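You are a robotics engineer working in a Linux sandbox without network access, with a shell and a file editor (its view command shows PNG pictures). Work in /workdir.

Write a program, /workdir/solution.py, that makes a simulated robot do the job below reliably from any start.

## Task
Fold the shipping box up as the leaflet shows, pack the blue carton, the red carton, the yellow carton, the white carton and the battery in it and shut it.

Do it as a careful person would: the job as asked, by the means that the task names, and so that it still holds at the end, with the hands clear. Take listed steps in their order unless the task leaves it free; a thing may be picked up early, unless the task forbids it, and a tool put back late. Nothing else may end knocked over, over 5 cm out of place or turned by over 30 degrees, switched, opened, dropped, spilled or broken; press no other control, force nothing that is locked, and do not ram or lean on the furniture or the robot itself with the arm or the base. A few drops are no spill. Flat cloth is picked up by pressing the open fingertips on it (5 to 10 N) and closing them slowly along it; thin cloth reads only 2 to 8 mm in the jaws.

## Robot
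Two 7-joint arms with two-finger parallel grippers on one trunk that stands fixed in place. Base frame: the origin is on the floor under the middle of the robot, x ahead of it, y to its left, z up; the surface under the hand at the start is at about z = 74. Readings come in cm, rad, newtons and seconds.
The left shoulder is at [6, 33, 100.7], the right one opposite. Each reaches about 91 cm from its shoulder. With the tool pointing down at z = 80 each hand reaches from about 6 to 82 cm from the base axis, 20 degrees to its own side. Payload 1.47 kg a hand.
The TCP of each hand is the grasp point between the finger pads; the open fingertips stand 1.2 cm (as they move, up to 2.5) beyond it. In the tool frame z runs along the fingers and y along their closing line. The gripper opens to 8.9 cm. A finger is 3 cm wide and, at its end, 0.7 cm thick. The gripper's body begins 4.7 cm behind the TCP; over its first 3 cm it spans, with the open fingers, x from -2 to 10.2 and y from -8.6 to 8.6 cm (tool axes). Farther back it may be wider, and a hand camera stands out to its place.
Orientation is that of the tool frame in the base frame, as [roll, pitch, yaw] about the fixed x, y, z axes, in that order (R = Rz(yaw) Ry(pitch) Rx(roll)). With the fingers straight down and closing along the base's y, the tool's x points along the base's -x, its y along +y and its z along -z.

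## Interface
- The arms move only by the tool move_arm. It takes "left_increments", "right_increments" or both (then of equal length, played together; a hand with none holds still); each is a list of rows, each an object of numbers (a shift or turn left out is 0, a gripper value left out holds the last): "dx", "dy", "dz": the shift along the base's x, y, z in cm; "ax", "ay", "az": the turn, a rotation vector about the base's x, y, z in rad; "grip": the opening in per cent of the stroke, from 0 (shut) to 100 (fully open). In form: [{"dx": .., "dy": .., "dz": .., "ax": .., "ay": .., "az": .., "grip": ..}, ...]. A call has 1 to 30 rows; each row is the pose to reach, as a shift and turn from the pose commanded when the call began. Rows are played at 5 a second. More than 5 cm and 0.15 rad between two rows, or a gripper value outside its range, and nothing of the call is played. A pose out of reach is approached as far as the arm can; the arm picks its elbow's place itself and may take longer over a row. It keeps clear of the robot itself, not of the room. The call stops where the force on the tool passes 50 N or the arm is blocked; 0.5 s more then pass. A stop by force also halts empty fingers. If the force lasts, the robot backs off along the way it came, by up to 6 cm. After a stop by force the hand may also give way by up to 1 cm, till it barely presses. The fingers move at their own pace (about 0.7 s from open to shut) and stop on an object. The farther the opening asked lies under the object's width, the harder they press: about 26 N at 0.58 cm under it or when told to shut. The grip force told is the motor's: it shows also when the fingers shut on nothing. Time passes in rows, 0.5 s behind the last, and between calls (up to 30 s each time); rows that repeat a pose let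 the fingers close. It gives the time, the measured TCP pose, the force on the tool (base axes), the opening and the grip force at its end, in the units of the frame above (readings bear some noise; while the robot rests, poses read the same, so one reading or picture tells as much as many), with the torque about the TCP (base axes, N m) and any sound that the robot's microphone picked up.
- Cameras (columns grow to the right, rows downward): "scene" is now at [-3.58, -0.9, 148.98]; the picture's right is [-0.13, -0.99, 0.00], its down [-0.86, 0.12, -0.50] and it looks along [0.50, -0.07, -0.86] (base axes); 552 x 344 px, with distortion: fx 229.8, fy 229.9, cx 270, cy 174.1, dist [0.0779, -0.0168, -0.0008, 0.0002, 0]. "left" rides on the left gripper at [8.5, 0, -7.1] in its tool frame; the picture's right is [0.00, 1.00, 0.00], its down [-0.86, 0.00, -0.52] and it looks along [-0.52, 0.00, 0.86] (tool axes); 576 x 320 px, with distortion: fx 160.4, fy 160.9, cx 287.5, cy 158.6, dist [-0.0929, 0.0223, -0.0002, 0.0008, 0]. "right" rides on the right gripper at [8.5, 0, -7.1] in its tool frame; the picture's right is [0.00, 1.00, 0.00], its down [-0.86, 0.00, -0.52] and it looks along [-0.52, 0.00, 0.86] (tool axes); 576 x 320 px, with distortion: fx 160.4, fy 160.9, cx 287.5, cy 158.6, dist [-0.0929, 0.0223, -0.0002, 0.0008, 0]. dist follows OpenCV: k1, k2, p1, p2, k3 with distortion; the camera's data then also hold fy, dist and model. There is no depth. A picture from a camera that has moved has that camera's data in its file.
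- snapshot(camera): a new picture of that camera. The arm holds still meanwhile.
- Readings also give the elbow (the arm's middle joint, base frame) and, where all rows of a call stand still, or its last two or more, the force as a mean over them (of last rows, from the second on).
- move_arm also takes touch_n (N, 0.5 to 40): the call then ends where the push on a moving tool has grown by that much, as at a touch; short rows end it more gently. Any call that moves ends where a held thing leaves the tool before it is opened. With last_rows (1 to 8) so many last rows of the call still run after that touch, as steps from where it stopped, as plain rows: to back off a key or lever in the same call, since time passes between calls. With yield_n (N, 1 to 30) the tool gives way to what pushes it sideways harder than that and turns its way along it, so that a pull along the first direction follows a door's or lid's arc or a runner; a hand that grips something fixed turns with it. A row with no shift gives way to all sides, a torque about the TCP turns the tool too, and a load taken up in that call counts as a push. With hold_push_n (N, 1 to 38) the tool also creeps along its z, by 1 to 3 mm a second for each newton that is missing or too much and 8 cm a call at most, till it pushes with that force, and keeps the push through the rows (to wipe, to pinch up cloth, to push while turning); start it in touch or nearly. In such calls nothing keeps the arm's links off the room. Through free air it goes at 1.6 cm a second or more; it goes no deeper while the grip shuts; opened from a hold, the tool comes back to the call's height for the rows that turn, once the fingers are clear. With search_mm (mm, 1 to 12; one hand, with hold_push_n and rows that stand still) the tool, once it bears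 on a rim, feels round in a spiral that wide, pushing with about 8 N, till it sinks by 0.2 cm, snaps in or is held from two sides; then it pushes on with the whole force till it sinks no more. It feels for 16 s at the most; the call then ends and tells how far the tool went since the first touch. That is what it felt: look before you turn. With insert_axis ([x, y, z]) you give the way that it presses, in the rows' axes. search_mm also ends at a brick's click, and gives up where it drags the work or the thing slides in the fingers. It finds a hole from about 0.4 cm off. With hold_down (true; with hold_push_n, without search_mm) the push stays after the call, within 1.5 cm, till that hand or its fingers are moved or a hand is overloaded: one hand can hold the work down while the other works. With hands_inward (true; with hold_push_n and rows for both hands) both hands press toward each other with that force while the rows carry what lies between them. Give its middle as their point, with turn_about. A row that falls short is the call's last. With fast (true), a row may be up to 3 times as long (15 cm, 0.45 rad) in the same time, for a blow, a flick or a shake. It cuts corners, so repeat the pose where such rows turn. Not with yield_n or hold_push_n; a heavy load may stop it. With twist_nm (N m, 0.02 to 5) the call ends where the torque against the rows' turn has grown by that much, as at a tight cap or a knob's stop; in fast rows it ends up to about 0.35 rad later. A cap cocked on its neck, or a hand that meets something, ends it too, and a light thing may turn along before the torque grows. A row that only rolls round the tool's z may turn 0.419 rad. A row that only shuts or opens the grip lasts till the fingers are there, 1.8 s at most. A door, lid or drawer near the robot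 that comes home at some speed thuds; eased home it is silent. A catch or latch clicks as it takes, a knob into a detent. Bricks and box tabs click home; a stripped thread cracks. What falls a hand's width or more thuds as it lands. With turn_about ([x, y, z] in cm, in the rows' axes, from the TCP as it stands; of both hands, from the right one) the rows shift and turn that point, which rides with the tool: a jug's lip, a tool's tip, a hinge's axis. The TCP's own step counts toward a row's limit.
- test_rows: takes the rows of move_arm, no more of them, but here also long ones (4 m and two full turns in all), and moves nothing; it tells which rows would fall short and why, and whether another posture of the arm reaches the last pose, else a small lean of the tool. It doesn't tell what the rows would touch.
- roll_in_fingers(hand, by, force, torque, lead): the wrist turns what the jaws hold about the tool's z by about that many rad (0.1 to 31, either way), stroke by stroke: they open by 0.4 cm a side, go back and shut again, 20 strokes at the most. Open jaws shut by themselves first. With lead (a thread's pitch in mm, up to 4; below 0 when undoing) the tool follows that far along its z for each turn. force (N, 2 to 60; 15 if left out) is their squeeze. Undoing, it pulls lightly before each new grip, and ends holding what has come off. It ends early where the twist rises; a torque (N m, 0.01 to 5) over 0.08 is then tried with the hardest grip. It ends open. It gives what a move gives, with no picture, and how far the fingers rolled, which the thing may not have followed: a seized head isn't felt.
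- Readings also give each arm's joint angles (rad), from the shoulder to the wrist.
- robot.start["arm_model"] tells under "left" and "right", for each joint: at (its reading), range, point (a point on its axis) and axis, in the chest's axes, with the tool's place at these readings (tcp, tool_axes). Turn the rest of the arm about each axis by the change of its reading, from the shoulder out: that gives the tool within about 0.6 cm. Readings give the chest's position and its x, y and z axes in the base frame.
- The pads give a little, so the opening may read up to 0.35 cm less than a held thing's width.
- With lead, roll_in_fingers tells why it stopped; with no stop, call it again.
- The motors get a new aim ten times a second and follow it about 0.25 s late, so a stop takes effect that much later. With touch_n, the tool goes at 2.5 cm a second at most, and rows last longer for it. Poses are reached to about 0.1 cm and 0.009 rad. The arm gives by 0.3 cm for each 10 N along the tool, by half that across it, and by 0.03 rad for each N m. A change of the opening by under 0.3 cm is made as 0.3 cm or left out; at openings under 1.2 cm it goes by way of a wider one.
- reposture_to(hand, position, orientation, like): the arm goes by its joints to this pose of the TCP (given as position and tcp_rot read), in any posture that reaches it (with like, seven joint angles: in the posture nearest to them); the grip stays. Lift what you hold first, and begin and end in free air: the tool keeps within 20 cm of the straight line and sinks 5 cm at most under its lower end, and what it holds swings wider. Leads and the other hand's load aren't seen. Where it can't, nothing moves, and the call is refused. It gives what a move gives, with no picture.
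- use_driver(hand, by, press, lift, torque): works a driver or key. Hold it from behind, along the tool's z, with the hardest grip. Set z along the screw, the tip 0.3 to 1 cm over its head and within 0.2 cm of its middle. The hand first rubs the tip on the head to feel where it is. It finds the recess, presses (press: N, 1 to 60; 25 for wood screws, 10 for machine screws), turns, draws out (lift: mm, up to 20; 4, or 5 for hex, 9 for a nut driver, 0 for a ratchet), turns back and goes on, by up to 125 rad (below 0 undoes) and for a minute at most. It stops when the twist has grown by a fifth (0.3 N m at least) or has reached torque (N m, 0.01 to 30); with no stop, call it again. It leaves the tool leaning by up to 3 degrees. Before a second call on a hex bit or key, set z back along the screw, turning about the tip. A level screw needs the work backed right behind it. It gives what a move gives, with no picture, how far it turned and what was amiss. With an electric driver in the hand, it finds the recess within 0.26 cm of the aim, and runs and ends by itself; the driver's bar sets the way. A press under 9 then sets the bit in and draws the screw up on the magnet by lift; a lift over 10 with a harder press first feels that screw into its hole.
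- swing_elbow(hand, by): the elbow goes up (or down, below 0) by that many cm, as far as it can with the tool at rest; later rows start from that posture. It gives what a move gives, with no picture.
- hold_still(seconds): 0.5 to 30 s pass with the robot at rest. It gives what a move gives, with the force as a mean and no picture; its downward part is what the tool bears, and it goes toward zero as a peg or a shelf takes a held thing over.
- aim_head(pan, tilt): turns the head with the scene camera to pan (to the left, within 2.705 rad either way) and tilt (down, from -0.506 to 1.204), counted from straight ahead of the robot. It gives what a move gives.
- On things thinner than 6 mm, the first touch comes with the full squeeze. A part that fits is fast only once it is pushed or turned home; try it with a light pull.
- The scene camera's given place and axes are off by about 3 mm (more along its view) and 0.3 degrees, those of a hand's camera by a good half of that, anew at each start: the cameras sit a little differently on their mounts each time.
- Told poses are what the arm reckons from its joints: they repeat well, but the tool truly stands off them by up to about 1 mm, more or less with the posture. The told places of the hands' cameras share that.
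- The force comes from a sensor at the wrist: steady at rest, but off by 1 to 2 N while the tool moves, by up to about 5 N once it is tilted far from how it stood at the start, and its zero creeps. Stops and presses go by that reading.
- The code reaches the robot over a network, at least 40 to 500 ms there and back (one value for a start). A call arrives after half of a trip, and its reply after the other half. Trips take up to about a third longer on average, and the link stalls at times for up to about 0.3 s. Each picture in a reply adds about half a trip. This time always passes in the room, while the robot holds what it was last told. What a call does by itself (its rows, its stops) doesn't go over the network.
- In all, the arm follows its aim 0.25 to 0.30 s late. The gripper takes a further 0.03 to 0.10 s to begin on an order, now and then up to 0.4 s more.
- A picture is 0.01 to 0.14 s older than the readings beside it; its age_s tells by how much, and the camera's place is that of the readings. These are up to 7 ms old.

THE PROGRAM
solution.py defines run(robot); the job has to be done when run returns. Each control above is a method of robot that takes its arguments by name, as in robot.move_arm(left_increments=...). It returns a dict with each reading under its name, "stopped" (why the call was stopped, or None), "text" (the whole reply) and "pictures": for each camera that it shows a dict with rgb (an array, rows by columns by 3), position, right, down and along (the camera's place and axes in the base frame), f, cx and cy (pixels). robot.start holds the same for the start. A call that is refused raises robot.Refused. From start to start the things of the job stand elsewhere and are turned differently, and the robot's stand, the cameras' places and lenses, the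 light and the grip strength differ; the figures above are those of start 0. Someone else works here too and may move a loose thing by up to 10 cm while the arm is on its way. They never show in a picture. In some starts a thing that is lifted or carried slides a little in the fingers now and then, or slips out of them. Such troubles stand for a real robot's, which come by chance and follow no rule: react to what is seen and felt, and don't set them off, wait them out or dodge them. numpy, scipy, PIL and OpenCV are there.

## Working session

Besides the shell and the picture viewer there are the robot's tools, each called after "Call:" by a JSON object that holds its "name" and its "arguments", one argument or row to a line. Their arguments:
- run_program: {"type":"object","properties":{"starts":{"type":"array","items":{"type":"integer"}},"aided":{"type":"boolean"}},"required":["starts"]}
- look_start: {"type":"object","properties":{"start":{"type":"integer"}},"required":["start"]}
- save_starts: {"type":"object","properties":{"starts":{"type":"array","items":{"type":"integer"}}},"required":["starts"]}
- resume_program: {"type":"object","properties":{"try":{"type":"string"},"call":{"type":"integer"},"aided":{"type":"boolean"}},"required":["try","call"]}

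Start 0 reads:
t: 0.0
left_position: [49.23, 20.61, 99.05]
left_tcp_rot: [3.14, -0.002, -3.14]
left_force: [0.0, 0.0, 0.0]
left_ft_torque: [0.0, 0.0, 0.0]
left_finger_gap: 8.88
left_gripper_force: 0.1
left_joint angles: [1.735, -0.386, -1.299, 2.044, -0.394, 1.234, -2.546]
left_elbow: [12.61, 41.79, 128.4]
right_position: [44.12, -13.83, 103.34]
right_tcp_rot: [-3.141, 0.0, -3.14]
right_force: [0.0, 0.0, 0.0]
right_ft_torque: [0.0, 0.0, 0.0]
right_finger_gap: 8.88
right_gripper_force: 0.1
right_joint angles: [1.456, -0.293, -0.876, 2.033, -0.232, 1.306, -2.482]
right_elbow: [9.41, -38.7, 129.71]
chest position: [0.0, -0.01, 100.7]
chest axes: [[1.0, 0.0004, 0.0], [-0.0004, 1.0, 0.0], [0.0, 0.0, 1.0]]
head pan, tilt: [-0.134, 1.044]
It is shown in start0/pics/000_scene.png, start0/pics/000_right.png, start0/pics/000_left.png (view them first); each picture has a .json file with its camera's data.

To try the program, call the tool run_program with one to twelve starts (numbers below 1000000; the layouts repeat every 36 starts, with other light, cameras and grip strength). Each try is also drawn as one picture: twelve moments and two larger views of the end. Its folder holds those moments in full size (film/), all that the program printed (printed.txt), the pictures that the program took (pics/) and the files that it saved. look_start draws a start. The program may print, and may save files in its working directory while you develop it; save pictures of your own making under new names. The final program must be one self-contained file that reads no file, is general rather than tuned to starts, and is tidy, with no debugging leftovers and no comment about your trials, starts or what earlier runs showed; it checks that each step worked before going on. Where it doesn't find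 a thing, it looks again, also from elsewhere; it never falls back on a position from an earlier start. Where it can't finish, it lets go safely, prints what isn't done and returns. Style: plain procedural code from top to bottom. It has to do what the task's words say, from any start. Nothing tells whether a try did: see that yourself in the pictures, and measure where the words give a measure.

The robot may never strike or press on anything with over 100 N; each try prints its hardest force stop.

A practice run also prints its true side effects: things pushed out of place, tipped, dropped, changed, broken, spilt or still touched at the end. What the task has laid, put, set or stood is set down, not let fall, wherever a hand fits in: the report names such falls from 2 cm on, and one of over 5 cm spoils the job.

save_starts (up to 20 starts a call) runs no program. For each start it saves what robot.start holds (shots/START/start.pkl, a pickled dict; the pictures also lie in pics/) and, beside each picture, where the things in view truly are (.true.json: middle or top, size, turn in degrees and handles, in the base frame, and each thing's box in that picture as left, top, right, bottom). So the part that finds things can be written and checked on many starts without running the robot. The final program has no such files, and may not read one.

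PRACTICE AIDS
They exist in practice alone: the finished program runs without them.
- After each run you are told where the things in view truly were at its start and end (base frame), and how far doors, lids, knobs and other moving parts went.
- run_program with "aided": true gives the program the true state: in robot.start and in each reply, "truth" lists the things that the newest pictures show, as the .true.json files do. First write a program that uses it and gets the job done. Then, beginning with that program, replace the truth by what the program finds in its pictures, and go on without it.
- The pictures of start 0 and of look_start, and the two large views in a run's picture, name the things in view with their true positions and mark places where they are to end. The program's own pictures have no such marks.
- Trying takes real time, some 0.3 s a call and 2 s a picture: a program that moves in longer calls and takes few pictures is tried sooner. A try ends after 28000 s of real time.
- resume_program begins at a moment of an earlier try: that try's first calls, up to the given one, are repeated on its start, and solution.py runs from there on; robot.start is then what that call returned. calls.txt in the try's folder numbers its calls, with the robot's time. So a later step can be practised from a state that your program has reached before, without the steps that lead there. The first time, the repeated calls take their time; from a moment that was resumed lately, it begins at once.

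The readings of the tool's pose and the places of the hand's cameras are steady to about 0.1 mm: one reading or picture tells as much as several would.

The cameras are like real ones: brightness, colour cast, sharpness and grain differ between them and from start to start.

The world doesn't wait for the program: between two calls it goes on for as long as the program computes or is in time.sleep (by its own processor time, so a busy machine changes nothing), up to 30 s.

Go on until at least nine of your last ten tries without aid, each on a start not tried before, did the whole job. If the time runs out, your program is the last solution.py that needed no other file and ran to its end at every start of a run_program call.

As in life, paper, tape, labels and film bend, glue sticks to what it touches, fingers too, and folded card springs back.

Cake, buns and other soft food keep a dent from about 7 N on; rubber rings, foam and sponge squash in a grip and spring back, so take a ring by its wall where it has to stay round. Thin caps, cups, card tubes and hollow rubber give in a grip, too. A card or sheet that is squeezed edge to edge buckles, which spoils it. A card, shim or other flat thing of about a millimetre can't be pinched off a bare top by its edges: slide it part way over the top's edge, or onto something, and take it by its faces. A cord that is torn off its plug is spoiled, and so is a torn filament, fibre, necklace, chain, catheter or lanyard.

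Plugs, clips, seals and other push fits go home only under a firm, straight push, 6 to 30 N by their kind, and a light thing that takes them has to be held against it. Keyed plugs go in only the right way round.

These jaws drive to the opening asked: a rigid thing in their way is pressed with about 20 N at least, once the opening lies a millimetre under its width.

```bash
cd /workdir; ls -laR . | head -50; cat start0/pics/*.json; nproc; free -g; python3 --version
```

```text
.:
total 16
drwxr-xr-x  4 agent agent 4096 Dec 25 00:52 .
drwxr-xr-x 22 root  root  4096 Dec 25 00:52 ..
drwxr-xr-x  2 agent agent 4096 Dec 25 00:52 pics
drwxr-xr-x  3 agent agent 4096 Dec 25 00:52 start0

./pics:
total 8
drwxr-xr-x 2 agent agent 4096 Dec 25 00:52 .
drwxr-xr-x 4 agent agent 4096 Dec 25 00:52 ..

./start0:
total 12
drwxr-xr-x 3 agent agent 4096 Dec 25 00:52 .
drwxr-xr-x 4 agent agent 4096 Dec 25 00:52 ..
drwxr-xr-x 2 agent agent 4096 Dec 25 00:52 pics

./start0/pics:
total 828
drwxr-xr-x 2 agent agent   4096 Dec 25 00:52 .
drwxr-xr-x 3 agent agent   4096 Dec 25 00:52 ..
-rw-r--r-- 1 agent agent    269 Jan  1  1970 000_left.json
-rw-r--r-- 1 agent agent 263341 Jan  1  1970 000_left.png
-rw-r--r-- 1 agent agent    271 Jan  1  1970 000_right.json
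-rw-r--r-- 1 agent agent 261028 Jan  1  1970 000_right.png
-rw-r--r-- 1 agent agent    274 Jan  1  1970 000_scene.json
-rw-r--r-- 1 agent agent 295185 Jan  1  1970 000_scene.png
{"position": [40.76, 20.59, 106.18], "right": [-0.0019, 1.0, 0.0032], "down": [0.8551, -0.0, 0.5183], "along": [0.5183, 0.0037, -0.8551], "f": 160.4, "cx": 287.5, "cy": 158.6, "fy": 160.9, "dist": [-0.0929, 0.0223, -0.0002, 0.0008, 0], "model": "radial", "age_s": 0.02}{"position": [35.63, -13.84, 110.5], "right": [-0.0027, 1.0, 0.0018], "down": [0.8539, 0.0013, 0.5203], "along": [0.5203, 0.003, -0.8539], "f": 160.4, "cx": 287.5, "cy": 158.6, "fy": 160.9, "dist": [-0.0929, 0.0223, -0.0002, 0.0008, 0], "model": "radial", "age_s": 0.015}{"position": [-3.58, -0.9, 148.98], "right": [-0.1342, -0.9909, 0.0], "down": [-0.8564, 0.116, -0.5032], "along": [0.4986, -0.0675, -0.8642], "f": 229.8, "cx": 270.0, "cy": 174.1, "fy": 229.9, "dist": [0.0779, -0.0168, -0.0008, 0.0002, 0], "model": "radial", "age_s": 0.036}2
               total        used        free      shared  buff/cache   available
Mem:               3           0           3           0           0           3
Swap:              0           0           0
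Python 3.13.15
```

View /workdir/start0/pics/000_scene.png

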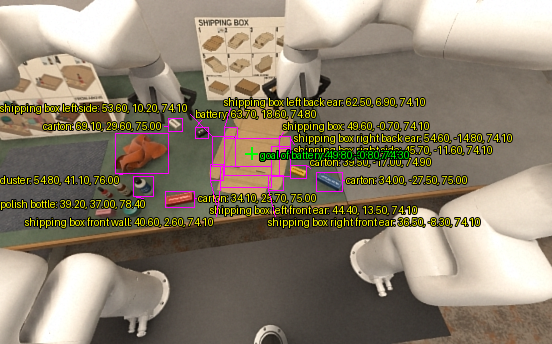

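View /workdir/start0/pics/000_right.png

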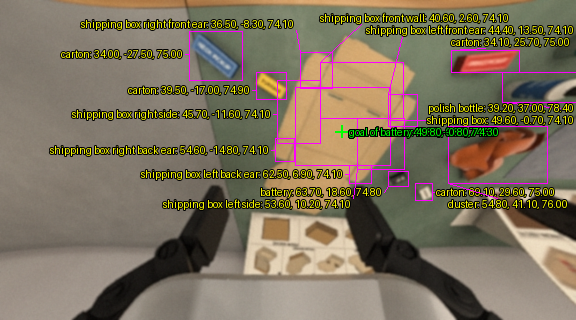

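View /workdir/start0/pics/000_left.png

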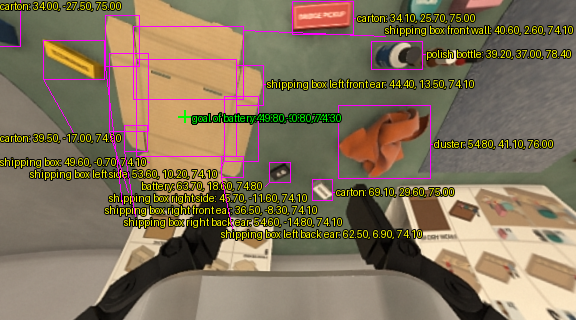

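Call:
{"name": "save_starts", "arguments": {
  "starts": [0,1,2,3,4,5,6,7,8,9,10,11,12,13,14,15,16,17,18,19]
}}

```text
shots/0: start.pkl, pics/000_scene.true.json, pics/000_right.true.json, pics/000_left.true.json
shots/1: start.pkl, pics/000_scene.true.json, pics/000_right.true.json, pics/000_left.true.json
shots/2: start.pkl, pics/000_scene.true.json, pics/000_right.true.json, pics/000_left.true.json
shots/3: start.pkl, pics/000_scene.true.json, pics/000_right.true.json, pics/000_left.true.json
shots/4: start.pkl, pics/000_scene.true.json, pics/000_right.true.json, pics/000_left.true.json
shots/5: start.pkl, pics/000_scene.true.json, pics/000_right.true.json, pics/000_left.true.json
shots/6: start.pkl, pics/000_scene.true.json, pics/000_right.true.json, pics/000_left.true.json
shots/7: start.pkl, pics/000_scene.true.json, pics/000_right.true.json, pics/000_left.true.json
shots/8: start.pkl, pics/000_scene.true.json, pics/000_right.true.json, pics/000_left.true.json
shots/9: start.pkl, pics/000_scene.true.json, pics/000_right.true.json, pics/000_left.true.json
shots/10: start.pkl, pics/000_scene.true.json, pics/000_right.true.json, pics/000_left.true.json
shots/11: start.pkl, pics/000_scene.true.json, pics/000_right.true.json, pics/000_left.true.json
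shots/12: start.pkl, pics/000_scene.true.json, pics/000_right.true.json, pics/000_left.true.json
shots/13: start.pkl, pics/000_scene.true.json, pics/000_right.true.json, pics/000_left.true.json
shots/14: start.pkl, pics/000_scene.true.json, pics/000_right.true.json, pics/000_left.true.json
shots/15: start.pkl, pics/000_scene.true.json, pics/000_right.true.json, pics/000_left.true.json
shots/16: start.pkl, pics/000_scene.true.json, pics/000_right.true.json, pics/000_left.true.json
shots/17: start.pkl, pics/000_scene.true.json, pics/000_right.true.json, pics/000_left.true.json
shots/18: start.pkl, pics/000_scene.true.json, pics/000_right.true.json, pics/000_left.true.json
shots/19: start.pkl, pics/000_scene.true.json, pics/000_right.true.json, pics/000_left.true.json
```

Call:
{"name": "look_start", "arguments": {
  "start": 1
}}

```text
t: 0.0
left_position: [44.71, 23.3, 104.5]
left_tcp_rot: [3.142, 0.0, 3.141]
left_force: [0.0, 0.0, 0.0]
left_ft_torque: [0.0, 0.0, 0.0]
left_finger_gap: 8.88
left_gripper_force: 0.1
left_joint angles: [1.234, -0.429, -0.819, 2.086, -0.316, 1.368, -2.613]
left_elbow: [6.6, 42.71, 128.81]
right_position: [50.65, -20.43, 99.3]
right_tcp_rot: [-3.14, 0.002, -3.14]
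right_force: [0.0, 0.0, 0.0]
right_ft_torque: [0.0, 0.0, 0.0]
right_finger_gap: 8.88
right_gripper_force: 0.0
right_joint angles: [-1.239, 0.522, 1.747, 1.979, -0.536, 1.304, -2.452]
right_elbow: [15.39, -44.39, 126.59]
chest position: [0.01, -0.0, 100.7]
chest axes: [[1.0, 0.0004, 0.0], [-0.0004, 1.0, 0.0], [0.0, 0.0, 1.0]]
head pan, tilt: [-0.168, 1.004]
pictures: runs/002_start1/pics/000_scene.png, runs/002_start1/pics/000_right.png, runs/002_start1/pics/000_left.png
```

```bash
cd /workdir; ls shots/0 shots/0/pics; cat shots/0/pics/000_scene.true.json; echo; python3 -c "
import pickle
d=pickle.load(open('shots/0/start.pkl','rb'))
for k,v in d.items():
    if k!='pictures': print(k, v)
for k,v in d['pictures'].items(): print(k, {a:(b if a!='rgb' else b.shape) for a,b in v.items()})
"
```

```text
shots/0:
pics
start.pkl

shots/0/pics:
000_left.json
000_left.png
000_left.true.json
000_right.json
000_right.png
000_right.true.json
000_scene.json
000_scene.png
000_scene.true.json
{"time_s": 0.0, "things": [{"name": "shipping box", "centre": [49.6, -0.7, 74.1], "size": [18.3, 14.3, 0.3], "yaw": -110.0, "tilt": 0, "foot_top_z": [74.0, 74.3], "box": [224, 138, 279, 175]}, {"name": "carton", "centre": [34.0, -27.5, 75.0], "size": [8.8, 3.0, 2.1], "yaw": 50.0, "tilt": 0, "foot_top_z": [74.0, 76.1], "box": [316, 172, 342, 191]}, {"name": "shipping box inside", "top": [49.8, -0.8, 74.3], "size": [15.6, 10.6], "yaw": -110.0}, {"name": "carton", "centre": [34.1, 25.7, 75.0], "size": [8.8, 3.0, 2.1], "yaw": 94.0, "tilt": 0, "foot_top_z": [74.0, 76.1], "box": [165, 191, 194, 207]}, {"name": "carton", "centre": [39.5, -17.0, 74.9], "size": [5.8, 2.4, 1.8], "yaw": -122.0, "tilt": 0, "foot_top_z": [74.0, 75.8], "box": [290, 165, 306, 178]}, {"name": "carton", "centre": [69.1, 29.6, 75.0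], "size": [5.2, 2.7, 2.0], "yaw": 41.0, "tilt": 0, "foot_top_z": [74.0, 76.0], "box": [168, 118, 182, 131]}, {"name": "battery", "centre": [63.7, 18.6, 74.8], "size": [4.8, 2.6, 1.7], "yaw": -58.0, "tilt": 0, "foot_top_z": [74.0, 75.7], "box": [195, 127, 208, 138]}, {"name": "shipping box left front ear", "centre": [44.4, 13.5, 74.1], "handles": [[41.9, 13.3, 74.1]], "moves": "turns", "axis": [0.34, 0.94, 0.0], "pivot": [47.2, 12.5, 74.1], "now": -0.0, "shut_open": [90.0, 0.0], "box": [210, 164, 223, 180]}, {"name": "shipping box left side", "centre": [53.6, 10.2, 74.1], "moves": "turns", "axis": [0.94, -0.34, 0.0], "pivot": [52.7, 7.9, 74.1], "now": 0.0, "shut_open": [90.0, 0.0], "box": [212, 136, 235, 166]}, {"name": "polish bottle", "centre": [39.2, 37.0, 78.4], "size": [3.2, 3.2, 8.8], "yaw": -90.0, "tilt": 0, "foot_top_z": [74.0, 82.8], "box": [133, 176, 153, 196]}, {"name": "shipping box right side", "centre": [45.7, -11.6, 74.1], "moves": "turns", "axis": [-0.94, 0.34, 0.0], "pivot": [46.5, -9.3, 74.1], "now": 0.0, "shut_open": [90.0, 0.0], "box": [271, 146, 290, 176]}, {"name": "shipping box right front ear", "centre": [36.5, -8.3, 74.1], "handles": [[34.5, -7.1, 74.1]], "moves": "turns", "axis": [0.34, 0.94, 0.0], "pivot": [39.3, -9.3, 74.1], "now": -0.0, "shut_open": [90.0, 0.0], "box": [268, 175, 283, 190]}, {"name": "shipping box right back ear", "centre": [54.6, -14.8, 74.1], "handles": [[56.7, -15.1, 74.1]], "moves": "turns", "axis": [-0.34, -0.94, 0.0], "pivot": [52.1, -14.0, 74.1], "now": 0.0, "shut_open": [90.0, 0.0], "box": [279, 136, 290, 148]}, {"name": "shipping box left back ear", "centre": [62.5, 6.9, 74.1], "handles": [[64.1, 5.3, 74.1]], "moves": "turns", "axis": [-0.34, -0.94, 0.0], "pivot": [60.0, 7.9, 74.1], "now": 0.0, "shut_open": [90.0, 0.0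], "box": [224, 127, 237, 138]}, {"name": "duster", "centre": [54.8, 41.1, 76.0], "corners": [[48.1, 47.0, 74.2], [56.3, 31.8, 75.3], [64.6, 42.1, 75.7], [60.0, 49.0, 74.1]], "top_z": 79.7, "own_corners": [[48.4, 48.3, 76.8], [53.5, 40.3, 74.1], [51.8, 35.9, 75.9], [60.0, 49.0, 74.1]], "lies_open": 0.26, "box": [115, 133, 168, 173]}, {"name": "shipping box front wall", "centre": [40.6, 2.6, 74.1], "moves": "turns", "axis": [0.34, 0.94, 0.0], "pivot": [42.9, 1.7, 74.1], "now": -0.0, "shut_open": [90.0, 0.0], "box": [220, 166, 271, 187]}]}
stopped None
text t: 0.0
left_position: [49.23, 20.61, 99.05]
left_tcp_rot: [3.14, -0.002, -3.14]
left_force: [0.0, 0.0, 0.0]
left_ft_torque: [0.0, 0.0, 0.0]
left_finger_gap: 8.88
left_gripper_force: 0.1
left_joint angles: [1.735, -0.386, -1.299, 2.044, -0.394, 1.234, -2.546]
left_elbow: [12.61, 41.79, 128.4]
right_position: [44.12, -13.83, 103.34]
right_tcp_rot: [-3.141, 0.0, -3.14]
right_force: [0.0, 0.0, 0.0]
right_ft_torque: [0.0, 0.0, 0.0]
right_finger_gap: 8.88
right_gripper_force: 0.1
right_joint angles: [1.456, -0.293, -0.876, 2.033, -0.232, 1.306, -2.482]
right_elbow: [9.41, -38.7, 129.71]
chest position: [0.0, -0.01, 100.7]
chest axes: [[1.0, 0.0004, 0.0], [-0.0004, 1.0, 0.0], [0.0, 0.0, 1.0]]
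head pan, tilt: [-0.134, 1.044]
t 0.0
left_position [49.23, 20.61, 99.05]
left_tcp_rot [3.14, -0.002, -3.14]
left_force [0.0, 0.0, 0.0]
left_ft_torque [0.0, 0.0, 0.0]
left_finger_gap 8.88
left_gripper_force 0.1
left_joint angles [1.735, -0.386, -1.299, 2.044, -0.394, 1.234, -2.546]
left_elbow [12.61, 41.79, 128.4]
right_position [44.12, -13.83, 103.34]
right_tcp_rot [-3.141, 0.0, -3.14]
right_force [0.0, 0.0, 0.0]
right_ft_torque [0.0, 0.0, 0.0]
right_finger_gap 8.88
right_gripper_force 0.1
right_joint angles [1.456, -0.293, -0.876, 2.033, -0.232, 1.306, -2.482]
right_elbow [9.41, -38.7, 129.71]
chest position [0.0, -0.01, 100.7]
chest axes [[1.0, 0.0004, 0.0], [-0.0004, 1.0, 0.0], [0.0, 0.0, 1.0]]
head pan, tilt [-0.134, 1.044]
arm_model {'left': {'at': [1.73486, -0.38537, -1.29905, 2.0443, -0.39497, 1.23377, -2.54644], 'range': [[-3.05433, 3.05433], [-2.02458, 2.05949], [-3.05433, 3.05433], [-0.05236, 3.15905], [-3.05433, 3.05433], [-1.65806, 3.10669], [-3.05433, 3.05433]], 'point': [[6.0, 33.0, 0.0], [6.0, 33.0, 0.0], [7.8, 43.86, 27.15], [12.58, 41.75, 27.68], [42.99, 24.82, 23.03], [42.99, 24.82, 23.03], [49.27, 20.59, 13.32]], 'axis': [[0.0, 0.0, -1.0], [0.9866, -0.1633, 0.0], [-0.0614, -0.3708, -0.9267], [0.4106, 0.8369, -0.3621], [-0.7817, 0.5275, 0.3328], [0.5596, 0.8288, 0.0008], [0.0014, -0.0019, 1.0]], 'slides': [False, False, False, False, False, False, False], 'tcp': [49.25, 20.61, -1.66], 'tool_axes': [[-1.0, -0.0013, 0.0014], [-0.0013, 1.0, 0.0019], [-0.0014, 0.0019, -1.0]]}, 'right': {'at': [1.45508, -0.29269, -0.87633, 2.03366, -0.23161, 1.30481, -2.48186], 'range': [[-3.05433, 3.05433], [-2.02458, 2.05949], [-3.05433, 3.05433], [-0.05236, 3.15905], [-3.05433, 3.05433], [-1.65806, 3.10669], [-3.05433, 3.05433]], 'point': [[6.0, -33.0, 0.0], [6.0, -33.0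, 0.0], [5.02, -41.4, 28.05], [9.4, -38.67, 29.02], [38.13, -18.54, 27.32], [38.13, -18.54, 27.32], [44.13, -13.87, 17.62]], 'axis': [[0.0, 0.0, 1.0], [-0.9933, 0.1155, 0.0], [-0.0333, -0.2866, 0.9575], [-0.5507, 0.8047, 0.2217], [0.7612, 0.5931, -0.2623], [-0.6146, 0.7888, 0.0002], [0.0004, 0.0006, -1.0]], 'slides': [False, False, False, False, False, False, False], 'tcp': [44.13, -13.86, 2.64], 'tool_axes': [[-1.0, -0.0022, -0.0004], [-0.0022, 1.0, 0.0006], [0.0004, 0.0006, -1.0]]}}
scene {'position': array([ -3.58,  -0.9 , 148.98]), 'right': array([-0.1342, -0.9909,  0.    ]), 'down': array([-0.8564,  0.116 , -0.5032]), 'along': array([ 0.4986, -0.0675, -0.8642]), 'f': 229.8, 'cx': 270.0, 'cy': 174.1, 'fy': 229.9, 'dist': array([ 0.0779, -0.0168, -0.0008,  0.0002,  0.    ]), 'model': 'radial', 'age_s': 0.036, 'rgb': (344, 552, 3)}
right {'position': array([ 35.63, -13.84, 110.5 ]), 'right': array([-0.0027,  1.    ,  0.0018]), 'down': array([0.8539, 0.0013, 0.5203]), 'along': array([ 0.5203,  0.003 , -0.8539]), 'f': 160.4, 'cx': 287.5, 'cy': 158.6, 'fy': 160.9, 'dist': array([-0.0929,  0.0223, -0.0002,  0.0008,  0.    ]), 'model': 'radial', 'age_s': 0.015, 'rgb': (320, 576, 3)}
left {'position': array([ 40.76,  20.59, 106.18]), 'right': array([-0.0019,  1.    ,  0.0032]), 'down': array([ 0.8551, -0.    ,  0.5183]), 'along': array([ 0.5183,  0.0037, -0.8551]), 'f': 160.4, 'cx': 287.5, 'cy': 158.6, 'fy': 160.9, 'dist': array([-0.0929,  0.0223, -0.0002,  0.0008,  0.    ]), 'model': 'radial', 'age_s': 0.02, 'rgb': (320, 576, 3)}
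```

Call:
{"name": "save_starts", "arguments": {
  "starts": [20,21,22,23,24,25,26,27,28,29,30,31,32,33,34,35]
}}

```text
shots/20: start.pkl, pics/000_scene.true.json, pics/000_right.true.json, pics/000_left.true.json
shots/21: start.pkl, pics/000_scene.true.json, pics/000_right.true.json, pics/000_left.true.json
shots/22: start.pkl, pics/000_scene.true.json, pics/000_right.true.json, pics/000_left.true.json
shots/23: start.pkl, pics/000_scene.true.json, pics/000_right.true.json, pics/000_left.true.json
shots/24: start.pkl, pics/000_scene.true.json, pics/000_right.true.json, pics/000_left.true.json
shots/25: start.pkl, pics/000_scene.true.json, pics/000_right.true.json, pics/000_left.true.json
shots/26: start.pkl, pics/000_scene.true.json, pics/000_right.true.json, pics/000_left.true.json
shots/27: start.pkl, pics/000_scene.true.json, pics/000_right.true.json, pics/000_left.true.json
shots/28: start.pkl, pics/000_scene.true.json, pics/000_right.true.json, pics/000_left.true.json
shots/29: start.pkl, pics/000_scene.true.json, pics/000_right.true.json, pics/000_left.true.json
shots/30: start.pkl, pics/000_scene.true.json, pics/000_right.true.json, pics/000_left.true.json
shots/31: start.pkl, pics/000_scene.true.json, pics/000_right.true.json, pics/000_left.true.json
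shots/32: start.pkl, pics/000_scene.true.json, pics/000_right.true.json, pics/000_left.true.json
shots/33: start.pkl, pics/000_scene.true.json, pics/000_right.true.json, pics/000_left.true.json
shots/34: start.pkl, pics/000_scene.true.json, pics/000_right.true.json, pics/000_left.true.json
shots/35: start.pkl, pics/000_scene.true.json, pics/000_right.true.json, pics/000_left.true.json
```

```bash
cd /workdir; mkdir -p tools view; cat > tools/summ.py <<'E'
import json,glob
for s in range(36):
    T={}
    for c in ['scene','left','right']:
        d=json.load(open(f'shots/{s}/pics/000_{c}.true.json'))
        for t in d['things']:
            key=(t['name'],tuple(t.get('centre',t.get('top'))))
            T[key]=t
    print('==',s)
    for k,t in T.items():
        if 'moves' in t: continue
        print('   ',t['name'],t.get('centre',t.get('top')),t.get('size'),t.get('yaw'))
    print('   parts:',[t['name'][13:] for t in T.values() if 'moves' in t])
E
python3 tools/summ.py | head -230
```

```text
== 0
    shipping box [49.6, -0.7, 74.1] [18.3, 14.3, 0.3] -110.0
    carton [34.0, -27.5, 75.0] [8.8, 3.0, 2.1] 50.0
    shipping box inside [49.8, -0.8, 74.3] [15.6, 10.6] -110.0
    carton [34.1, 25.7, 75.0] [8.8, 3.0, 2.1] 94.0
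    carton [39.5, -17.0, 74.9] [5.8, 2.4, 1.8] -122.0
    carton [69.1, 29.6, 75.0] [5.2, 2.7, 2.0] 41.0
    battery [63.7, 18.6, 74.8] [4.8, 2.6, 1.7] -58.0
    polish bottle [39.2, 37.0, 78.4] [3.2, 3.2, 8.8] -90.0
    duster [54.8, 41.1, 76.0] None None
   parts: ['left front ear', 'left side', 'right side', 'right front ear', 'right back ear', 'left back ear', 'front wall']
== 1
    shipping box [39.2, -0.3, 74.1] [18.3, 14.3, 0.3] -75.0
    carton [61.1, -28.6, 75.0] [8.8, 3.0, 2.1] -139.0
    shipping box inside [39.4, -0.3, 74.3] [15.6, 10.6] -75.0
    carton [34.1, 17.8, 75.0] [8.8, 3.0, 2.1] 42.0
    carton [45.3, -27.7, 74.9] [5.8, 2.4, 1.8] -95.0
    carton [63.1, 23.3, 75.0] [5.2, 2.7, 2.0] -21.0
    battery [55.0, 22.0, 74.8] [4.8, 2.6, 1.7] -170.0
    polish bottle [39.2, 32.0, 78.4] [3.2, 3.2, 8.8] -90.0
    oil bottle [39.2, 38.5, 77.8] [2.6, 2.6, 7.6] -90.0
    duster [54.8, 36.1, 76.0] None None
   parts: ['right back ear', 'right side', 'right lid wing', 'right front ear', 'left back ear', 'left lid wing']
== 2
    shipping box [40.9, -1.1, 74.1] [18.3, 14.3, 0.3] -62.0
    carton [32.0, -26.2, 75.0] [8.8, 3.0, 2.1] -22.0
    shipping box inside [41.0, -1.1, 74.3] [15.6, 10.6] -62.0
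    carton [44.6, 21.4, 75.0] [8.8, 3.0, 2.1] 92.0
    carton [69.6, -11.1, 74.9] [5.8, 2.4, 1.8] -23.0
    carton [59.2, 27.4, 75.0] [5.2, 2.7, 2.0] 130.0
    battery [31.7, 31.3, 74.8] [4.8, 2.6, 1.7] 120.0
    polish bottle [39.2, 37.0, 78.4] [3.2, 3.2, 8.8] -90.0
    oil bottle [39.2, 43.5, 77.8] [2.6, 2.6, 7.6] -90.0
    duster [54.8, 41.1, 76.0] None None
    lube bottle [39.2, 49.5, 77.0] [1.8, 1.8, 6.0] -90.0
    pick tin [32.2, 40.5, 75.4] [4.2, 4.2, 2.8] -90.0
    fret eraser [32.2, 48.5, 75.5] [1.8, 4.4, 3.0] 0.0
   parts: ['left lid wing', 'right side', 'right back ear']
== 3
    shipping box [48.2, -8.1, 74.1] [18.3, 14.3, 0.3] -99.0
    carton [56.0, -26.7, 75.0] [8.8, 3.0, 2.1] 4.0
    shipping box inside [48.3, -8.1, 74.3] [15.6, 10.6] -99.0
    carton [42.1, 18.5, 75.0] [8.8, 3.0, 2.1] 32.0
    carton [42.7, -28.3, 74.9] [5.8, 2.4, 1.8] -96.0
    carton [62.8, 13.5, 75.0] [5.2, 2.7, 2.0] 139.0
    battery [70.1, 9.9, 74.8] [4.8, 2.6, 1.7] 95.0
    polish bottle [44.2, 32.0, 78.4] [3.2, 3.2, 8.8] -90.0
   parts: ['left front ear', 'left side', 'left back ear', 'front wall', 'wall top', 'right front ear', 'right side', 'inner wall']
== 4
    shipping box [50.5, 5.5, 74.1] [18.3, 14.3, 0.3] -96.0
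    carton [39.4, -18.0, 75.0] [8.8, 3.0, 2.1] 141.0
    shipping box inside [50.7, 5.5, 74.3] [15.6, 10.6] -96.0
    carton [46.9, 24.8, 75.0] [8.8, 3.0, 2.1] 111.0
    carton [54.6, -16.5, 74.9] [5.8, 2.4, 1.8] 132.0
    carton [62.0, 25.3, 75.0] [5.2, 2.7, 2.0] -123.0
    battery [72.9, 24.0, 74.8] [4.8, 2.6, 1.7] -154.0
    polish bottle [39.2, 37.0, 78.4] [3.2, 3.2, 8.8] -90.0
   parts: ['right side', 'right front ear', 'right back ear', 'left front ear', 'front wall', 'left side', 'wall top', 'inner wall']
== 5
    shipping box [57.7, -2.4, 74.1] [18.3, 14.3, 0.3] -88.0
    carton [83.1, -26.3, 75.0] [8.8, 3.0, 2.1] -162.0
    shipping box inside [57.8, -2.4, 74.3] [15.6, 10.6] -88.0
    carton [57.4, 21.3, 75.0] [8.8, 3.0, 2.1] -42.0
    carton [64.5, -26.4, 74.9] [5.8, 2.4, 1.8] -41.0
    carton [61.4, 29.9, 75.0] [5.2, 2.7, 2.0] 83.0
    battery [72.2, 18.6, 74.8] [4.8, 2.6, 1.7] -163.0
    polish bottle [54.2, 37.0, 78.4] [3.2, 3.2, 8.8] -90.0
    pick tin [47.2, 40.5, 75.4] [4.2, 4.2, 2.8] -90.0
   parts: ['right front ear', 'inner wall', 'wall top', 'front wall', 'right side', 'left front ear', 'left side']
== 6
    shipping box [48.8, 7.7, 74.1] [18.3, 14.3, 0.3] -100.0
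    carton [66.1, -21.3, 75.0] [8.8, 3.0, 2.1] -172.0
    shipping box inside [49.0, 7.7, 74.3] [15.6, 10.6] -100.0
    carton [53.9, 32.5, 75.0] [8.8, 3.0, 2.1] -106.0
    carton [43.7, -14.2, 74.9] [5.8, 2.4, 1.8] -53.0
    carton [65.7, 38.3, 75.0] [5.2, 2.7, 2.0] -51.0
    battery [63.5, 23.7, 74.8] [4.8, 2.6, 1.7] 159.0
    polish bottle [44.2, 47.0, 78.4] [3.2, 3.2, 8.8] -90.0
    oil bottle [44.2, 53.5, 77.8] [2.6, 2.6, 7.6] -90.0
    duster [59.8, 51.1, 76.0] None None
   parts: ['right side', 'right front ear', 'right back ear', 'left side', 'left front ear', 'left back ear']
== 7
    shipping box [49.6, 9.2, 74.1] [18.3, 14.3, 0.3] -61.0
    carton [41.6, -10.6, 75.0] [8.8, 3.0, 2.1] 95.0
    shipping box inside [49.8, 9.3, 74.3] [15.6, 10.6] -61.0
    carton [53.6, 40.9, 75.0] [8.8, 3.0, 2.1] 24.0
    carton [55.4, -10.4, 74.9] [5.8, 2.4, 1.8] -123.0
    carton [50.1, 32.5, 75.0] [5.2, 2.7, 2.0] 30.0
    battery [39.6, 32.9, 74.8] [4.8, 2.6, 1.7] -67.0
    polish bottle [44.2, 47.0, 78.4] [3.2, 3.2, 8.8] -90.0
   parts: ['right front ear', 'right side', 'front wall', 'wall top', 'inner wall', 'right back ear', 'back wall', 'left front ear']
== 8
    shipping box [43.7, 0.0, 74.1] [18.3, 14.3, 0.3] -88.0
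    carton [31.9, -31.1, 75.0] [8.8, 3.0, 2.1] -138.0
    shipping box inside [43.9, 0.0, 74.3] [15.6, 10.6] -88.0
    carton [41.2, 18.0, 75.0] [8.8, 3.0, 2.1] 36.0
    carton [44.2, -19.2, 74.9] [5.8, 2.4, 1.8] 38.0
    carton [47.7, 31.1, 75.0] [5.2, 2.7, 2.0] -165.0
    battery [57.4, 26.0, 74.8] [4.8, 2.6, 1.7] 87.0
    polish bottle [39.2, 37.0, 78.4] [3.2, 3.2, 8.8] -90.0
   parts: ['left side', 'left front ear', 'left back ear', 'right side', 'right front ear', 'right back ear', 'front wall', 'left lid wing']
== 9
    shipping box [56.4, 6.2, 74.1] [18.3, 14.3, 0.3] -110.0
    carton [82.9, -14.2, 75.0] [8.8, 3.0, 2.1] -161.0
    shipping box inside [56.5, 6.2, 74.3] [15.6, 10.6] -110.0
    carton [53.8, 28.4, 75.0] [8.8, 3.0, 2.1] 128.0
    carton [69.8, -17.3, 74.9] [5.8, 2.4, 1.8] -58.0
    carton [49.7, 36.7, 75.0] [5.2, 2.7, 2.0] 21.0
    battery [66.1, 23.1, 74.8] [4.8, 2.6, 1.7] 52.0
    polish bottle [49.2, 42.0, 78.4] [3.2, 3.2, 8.8] -90.0
    pick tin [42.2, 45.5, 75.4] [4.2, 4.2, 2.8] -90.0
    oil bottle [49.2, 48.5, 77.8] [2.6, 2.6, 7.6] -90.0
   parts: ['inner wall', 'left front ear', 'wall top', 'front wall', 'left side', 'right front ear']
== 10
    shipping box [51.7, -1.0, 74.1] [18.3, 14.3, 0.3] -110.0
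    carton [41.9, -18.8, 75.0] [8.8, 3.0, 2.1] 76.0
    shipping box inside [51.9, -1.1, 74.3] [15.6, 10.6] -110.0
    carton [76.1, 14.9, 75.0] [8.8, 3.0, 2.1] 180.0
    carton [87.3, -12.9, 74.9] [5.8, 2.4, 1.8] 63.0
    carton [85.4, 14.4, 75.0] [5.2, 2.7, 2.0] 25.0
    battery [63.2, 22.3, 74.8] [4.8, 2.6, 1.7] 58.0
    polish bottle [49.2, 37.0, 78.4] [3.2, 3.2, 8.8] -90.0
    pick tin [42.2, 40.5, 75.4] [4.2, 4.2, 2.8] -90.0
   parts: ['left front ear', 'left side', 'front wall', 'wall top', 'inner wall', 'right side', 'right front ear']
== 11
    shipping box [57.5, -1.7, 74.1] [18.3, 14.3, 0.3] -91.0
    carton [50.5, -20.9, 75.0] [8.8, 3.0, 2.1] -176.0
    shipping box inside [57.7, -1.7, 74.3] [15.6, 10.6] -91.0
    carton [45.0, 17.7, 75.0] [8.8, 3.0, 2.1] -104.0
    carton [66.1, -21.8, 74.9] [5.8, 2.4, 1.8] 81.0
    carton [46.5, 26.3, 75.0] [5.2, 2.7, 2.0] 8.0
    battery [71.6, 15.9, 74.8] [4.8, 2.6, 1.7] 138.0
    polish bottle [49.2, 37.0, 78.4] [3.2, 3.2, 8.8] -90.0
   parts: ['right front ear', 'right side', 'wall top', 'front wall', 'inner wall', 'left front ear', 'right back ear', 'left side']
== 12
    shipping box [45.3, 8.2, 74.1] [18.3, 14.3, 0.3] -93.0
    carton [53.7, -19.4, 75.0] [8.8, 3.0, 2.1] -103.0
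    shipping box inside [45.5, 8.2, 74.3] [15.6, 10.6] -93.0
    carton [42.8, 26.0, 75.0] [8.8, 3.0, 2.1] 29.0
    carton [72.3, -12.6, 74.9] [5.8, 2.4, 1.8] 59.0
    carton [68.6, 29.8, 75.0] [5.2, 2.7, 2.0] 33.0
    battery [41.5, 35.4, 74.8] [4.8, 2.6, 1.7] -45.0
    polish bottle [44.2, 42.0, 78.4] [3.2, 3.2, 8.8] -90.0
    oil bottle [44.2, 48.5, 77.8] [2.6, 2.6, 7.6] -90.0
    pick tin [37.2, 45.5, 75.4] [4.2, 4.2, 2.8] -90.0
   parts: ['right side', 'right back ear', 'right front ear', 'left front ear', 'left side', 'right lid wing']
== 13
    shipping box [54.5, -14.2, 74.1] [18.3, 14.3, 0.3] -75.0
    carton [61.2, -41.0, 75.0] [8.8, 3.0, 2.1] -42.0
    shipping box inside [54.7, -14.2, 74.3] [15.6, 10.6] -75.0
    carton [77.7, 9.6, 75.0] [8.8, 3.0, 2.1] -151.0
    carton [67.1, -30.2, 74.9] [5.8, 2.4, 1.8] -7.0
    carton [50.5, 21.8, 75.0] [5.2, 2.7, 2.0] -37.0
    battery [65.1, 15.4, 74.8] [4.8, 2.6, 1.7] 43.0
    polish bottle [44.2, 27.0, 78.4] [3.2, 3.2, 8.8] -90.0
    oil bottle [44.2, 33.5, 77.8] [2.6, 2.6, 7.6] -90.0
    pick tin [37.2, 30.5, 75.4] [4.2, 4.2, 2.8] -90.0
   parts: ['left side', 'right front ear', 'right side', 'left front ear', 'left back ear', 'right back ear']
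== 14
    shipping box [51.9, -2.6, 74.1] [18.3, 14.3, 0.3] -108.0
    carton [50.1, -25.0, 75.0] [8.8, 3.0, 2.1] 50.0
    shipping box inside [52.0, -2.7, 74.3] [15.6, 10.6] -108.0
    carton [47.4, 19.9, 75.0] [8.8, 3.0, 2.1] 7.0
    carton [36.3, -24.5, 74.9] [5.8, 2.4, 1.8] -53.0
    carton [42.1, 27.8, 75.0] [5.2, 2.7, 2.0] 113.0
    battery [65.6, 14.6, 74.8] [4.8, 2.6, 1.7] -152.0
    duster [59.8, 41.1, 76.0] None None
    polish bottle [44.2, 37.0, 78.4] [3.2, 3.2, 8.8] -90.0
    oil bottle [44.2, 43.5, 77.8] [2.6, 2.6, 7.6] -90.0
   parts: ['right side', 'right front ear', 'right back ear', 'left side', 'left front ear', 'left back ear']
== 15
    shipping box [53.5, 8.7, 74.1] [18.3, 14.3, 0.3] -69.0
    carton [47.6, -13.6, 75.0] [8.8, 3.0, 2.1] -73.0
    shipping box inside [53.7, 8.7, 74.3] [15.6, 10.6] -69.0
    carton [76.1, 36.8, 75.0] [8.8, 3.0, 2.1] 44.0
    carton [64.4, -12.4, 74.9] [5.8, 2.4, 1.8] 7.0
    carton [62.8, 33.5, 75.0] [5.2, 2.7, 2.0] -139.0
    battery [51.5, 39.0, 74.8] [4.8, 2.6, 1.7] -52.0
    polish bottle [49.2, 47.0, 78.4] [3.2, 3.2, 8.8] -90.0
    oil bottle [49.2, 53.5, 77.8] [2.6, 2.6, 7.6] -90.0
    pick tin [42.2, 50.5, 75.4] [4.2, 4.2, 2.8] -90.0
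   parts: ['right front ear', 'wall top', 'inner wall', 'front wall', 'right side', 'right back ear']
== 16
    shipping box [61.1, -19.6, 74.1] [18.3, 14.3, 0.3] -98.0
    carton [47.2, -36.5, 75.0] [8.8, 3.0, 2.1] -163.0
    shipping box inside [61.3, -19.6, 74.3] [15.6, 10.6] -98.0
    carton [58.4, 5.7, 75.0] [8.8, 3.0, 2.1] -1.0
    carton [64.0, -38.1, 74.9] [5.8, 2.4, 1.8] -13.0
    carton [62.8, 16.4, 75.0] [5.2, 2.7, 2.0] -34.0
    battery [72.4, 9.0, 74.8] [4.8, 2.6, 1.7] -35.0
    polish bottle [49.2, 27.0, 78.4] [3.2, 3.2, 8.8] -90.0
    pick tin [42.2, 30.5, 75.4] [4.2, 4.2, 2.8] -90.0
   parts: ['inner wall', 'right front ear', 'wall top', 'front wall', 'left front ear', 'right side', 'left side']
== 17
    shipping box [51.4, 5.6, 74.1] [18.3, 14.3, 0.3] -102.0
    carton [51.7, -19.1, 75.0] [8.8, 3.0, 2.1] -41.0
    shipping box inside [51.6, 5.6, 74.3] [15.6, 10.6] -102.0
    carton [53.2, 24.5, 75.0] [8.8, 3.0, 2.1] -7.0
    carton [63.2, -23.2, 74.9] [5.8, 2.4, 1.8] -81.0
    carton [50.0, 31.6, 75.0] [5.2, 2.7, 2.0] -21.0
    battery [66.9, 23.5, 74.8] [4.8, 2.6, 1.7] -144.0
    polish bottle [44.2, 37.0, 78.4] [3.2, 3.2, 8.8] -90.0
    pick tin [37.2, 40.5, 75.4] [4.2, 4.2, 2.8] -90.0
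   parts: ['right back ear', 'right side', 'right lid wing', 'back wall', 'right front ear', 'lid', 'left front ear']
== 18
    shipping box [56.8, -3.6, 74.1] [18.3, 14.3, 0.3] -118.0
    carton [56.9, -37.4, 75.0] [8.8, 3.0, 2.1] -72.0
    shipping box inside [56.9, -3.7, 74.3] [15.6, 10.6] -118.0
    carton [47.9, 17.9, 75.0] [8.8, 3.0, 2.1] -71.0
    carton [49.2, -26.6, 74.9] [5.8, 2.4, 1.8] 176.0
    carton [67.2, 14.4, 75.0] [5.2, 2.7, 2.0] 68.0
    battery [73.4, 20.6, 74.8] [4.8, 2.6, 1.7] 114.0
    polish bottle [54.2, 32.0, 78.4] [3.2, 3.2, 8.8] -90.0
    pick tin [47.2, 35.5, 75.4] [4.2, 4.2, 2.8] -90.0
   parts: ['right back ear', 'right lid wing', 'right side', 'lid', 'back wall', 'lid flap', 'left front ear']
== 19
    shipping box [57.0, 8.0, 74.1] [18.3, 14.3, 0.3] -99.0
    carton [50.6, -12.4, 75.0] [8.8, 3.0, 2.1] 2.0
    shipping box inside [57.1, 8.0, 74.3] [15.6, 10.6] -99.0
    carton [41.6, 36.3, 75.0] [8.8, 3.0, 2.1] -180.0
    carton [65.5, -11.1, 74.9] [5.8, 2.4, 1.8] 41.0
    carton [77.0, 34.0, 75.0] [5.2, 2.7, 2.0] -13.0
    battery [69.5, 27.4, 74.8] [4.8, 2.6, 1.7] -178.0
    polish bottle [49.2, 47.0, 78.4] [3.2, 3.2, 8.8] -90.0
    pick tin [42.2, 50.5, 75.4] [4.2, 4.2, 2.8] -90.0
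   parts: ['right front ear', 'right side', 'right back ear', 'front wall', 'wall top', 'inner wall', 'left front ear']
== 20
    shipping box [44.7, -11.8, 74.1] [18.3, 14.3, 0.3] -100.0
    carton [36.8, -34.3, 75.0] [8.8, 3.0, 2.1] 115.0
    shipping box inside [44.9, -11.8, 74.3] [15.6, 10.6] -100.0
```

```bash
cd /workdir; python3 -c "
from PIL import Image
ims=[Image.open(f'shots/{s}/pics/000_scene.png') for s in range(12)]
W,H=ims[0].size
o=Image.new('RGB',(W*3,H*4))
for i,m in enumerate(ims): o.paste(m,((i%3)*W,(i//3)*H))
o.save('view/a.png')
m=Image.open('shots/0/pics/000_scene.png').crop((140,0,380,220)).resize((1200,1100),Image.LANCZOS); m.save('view/b.png')
"
```

```text
(no output)
```

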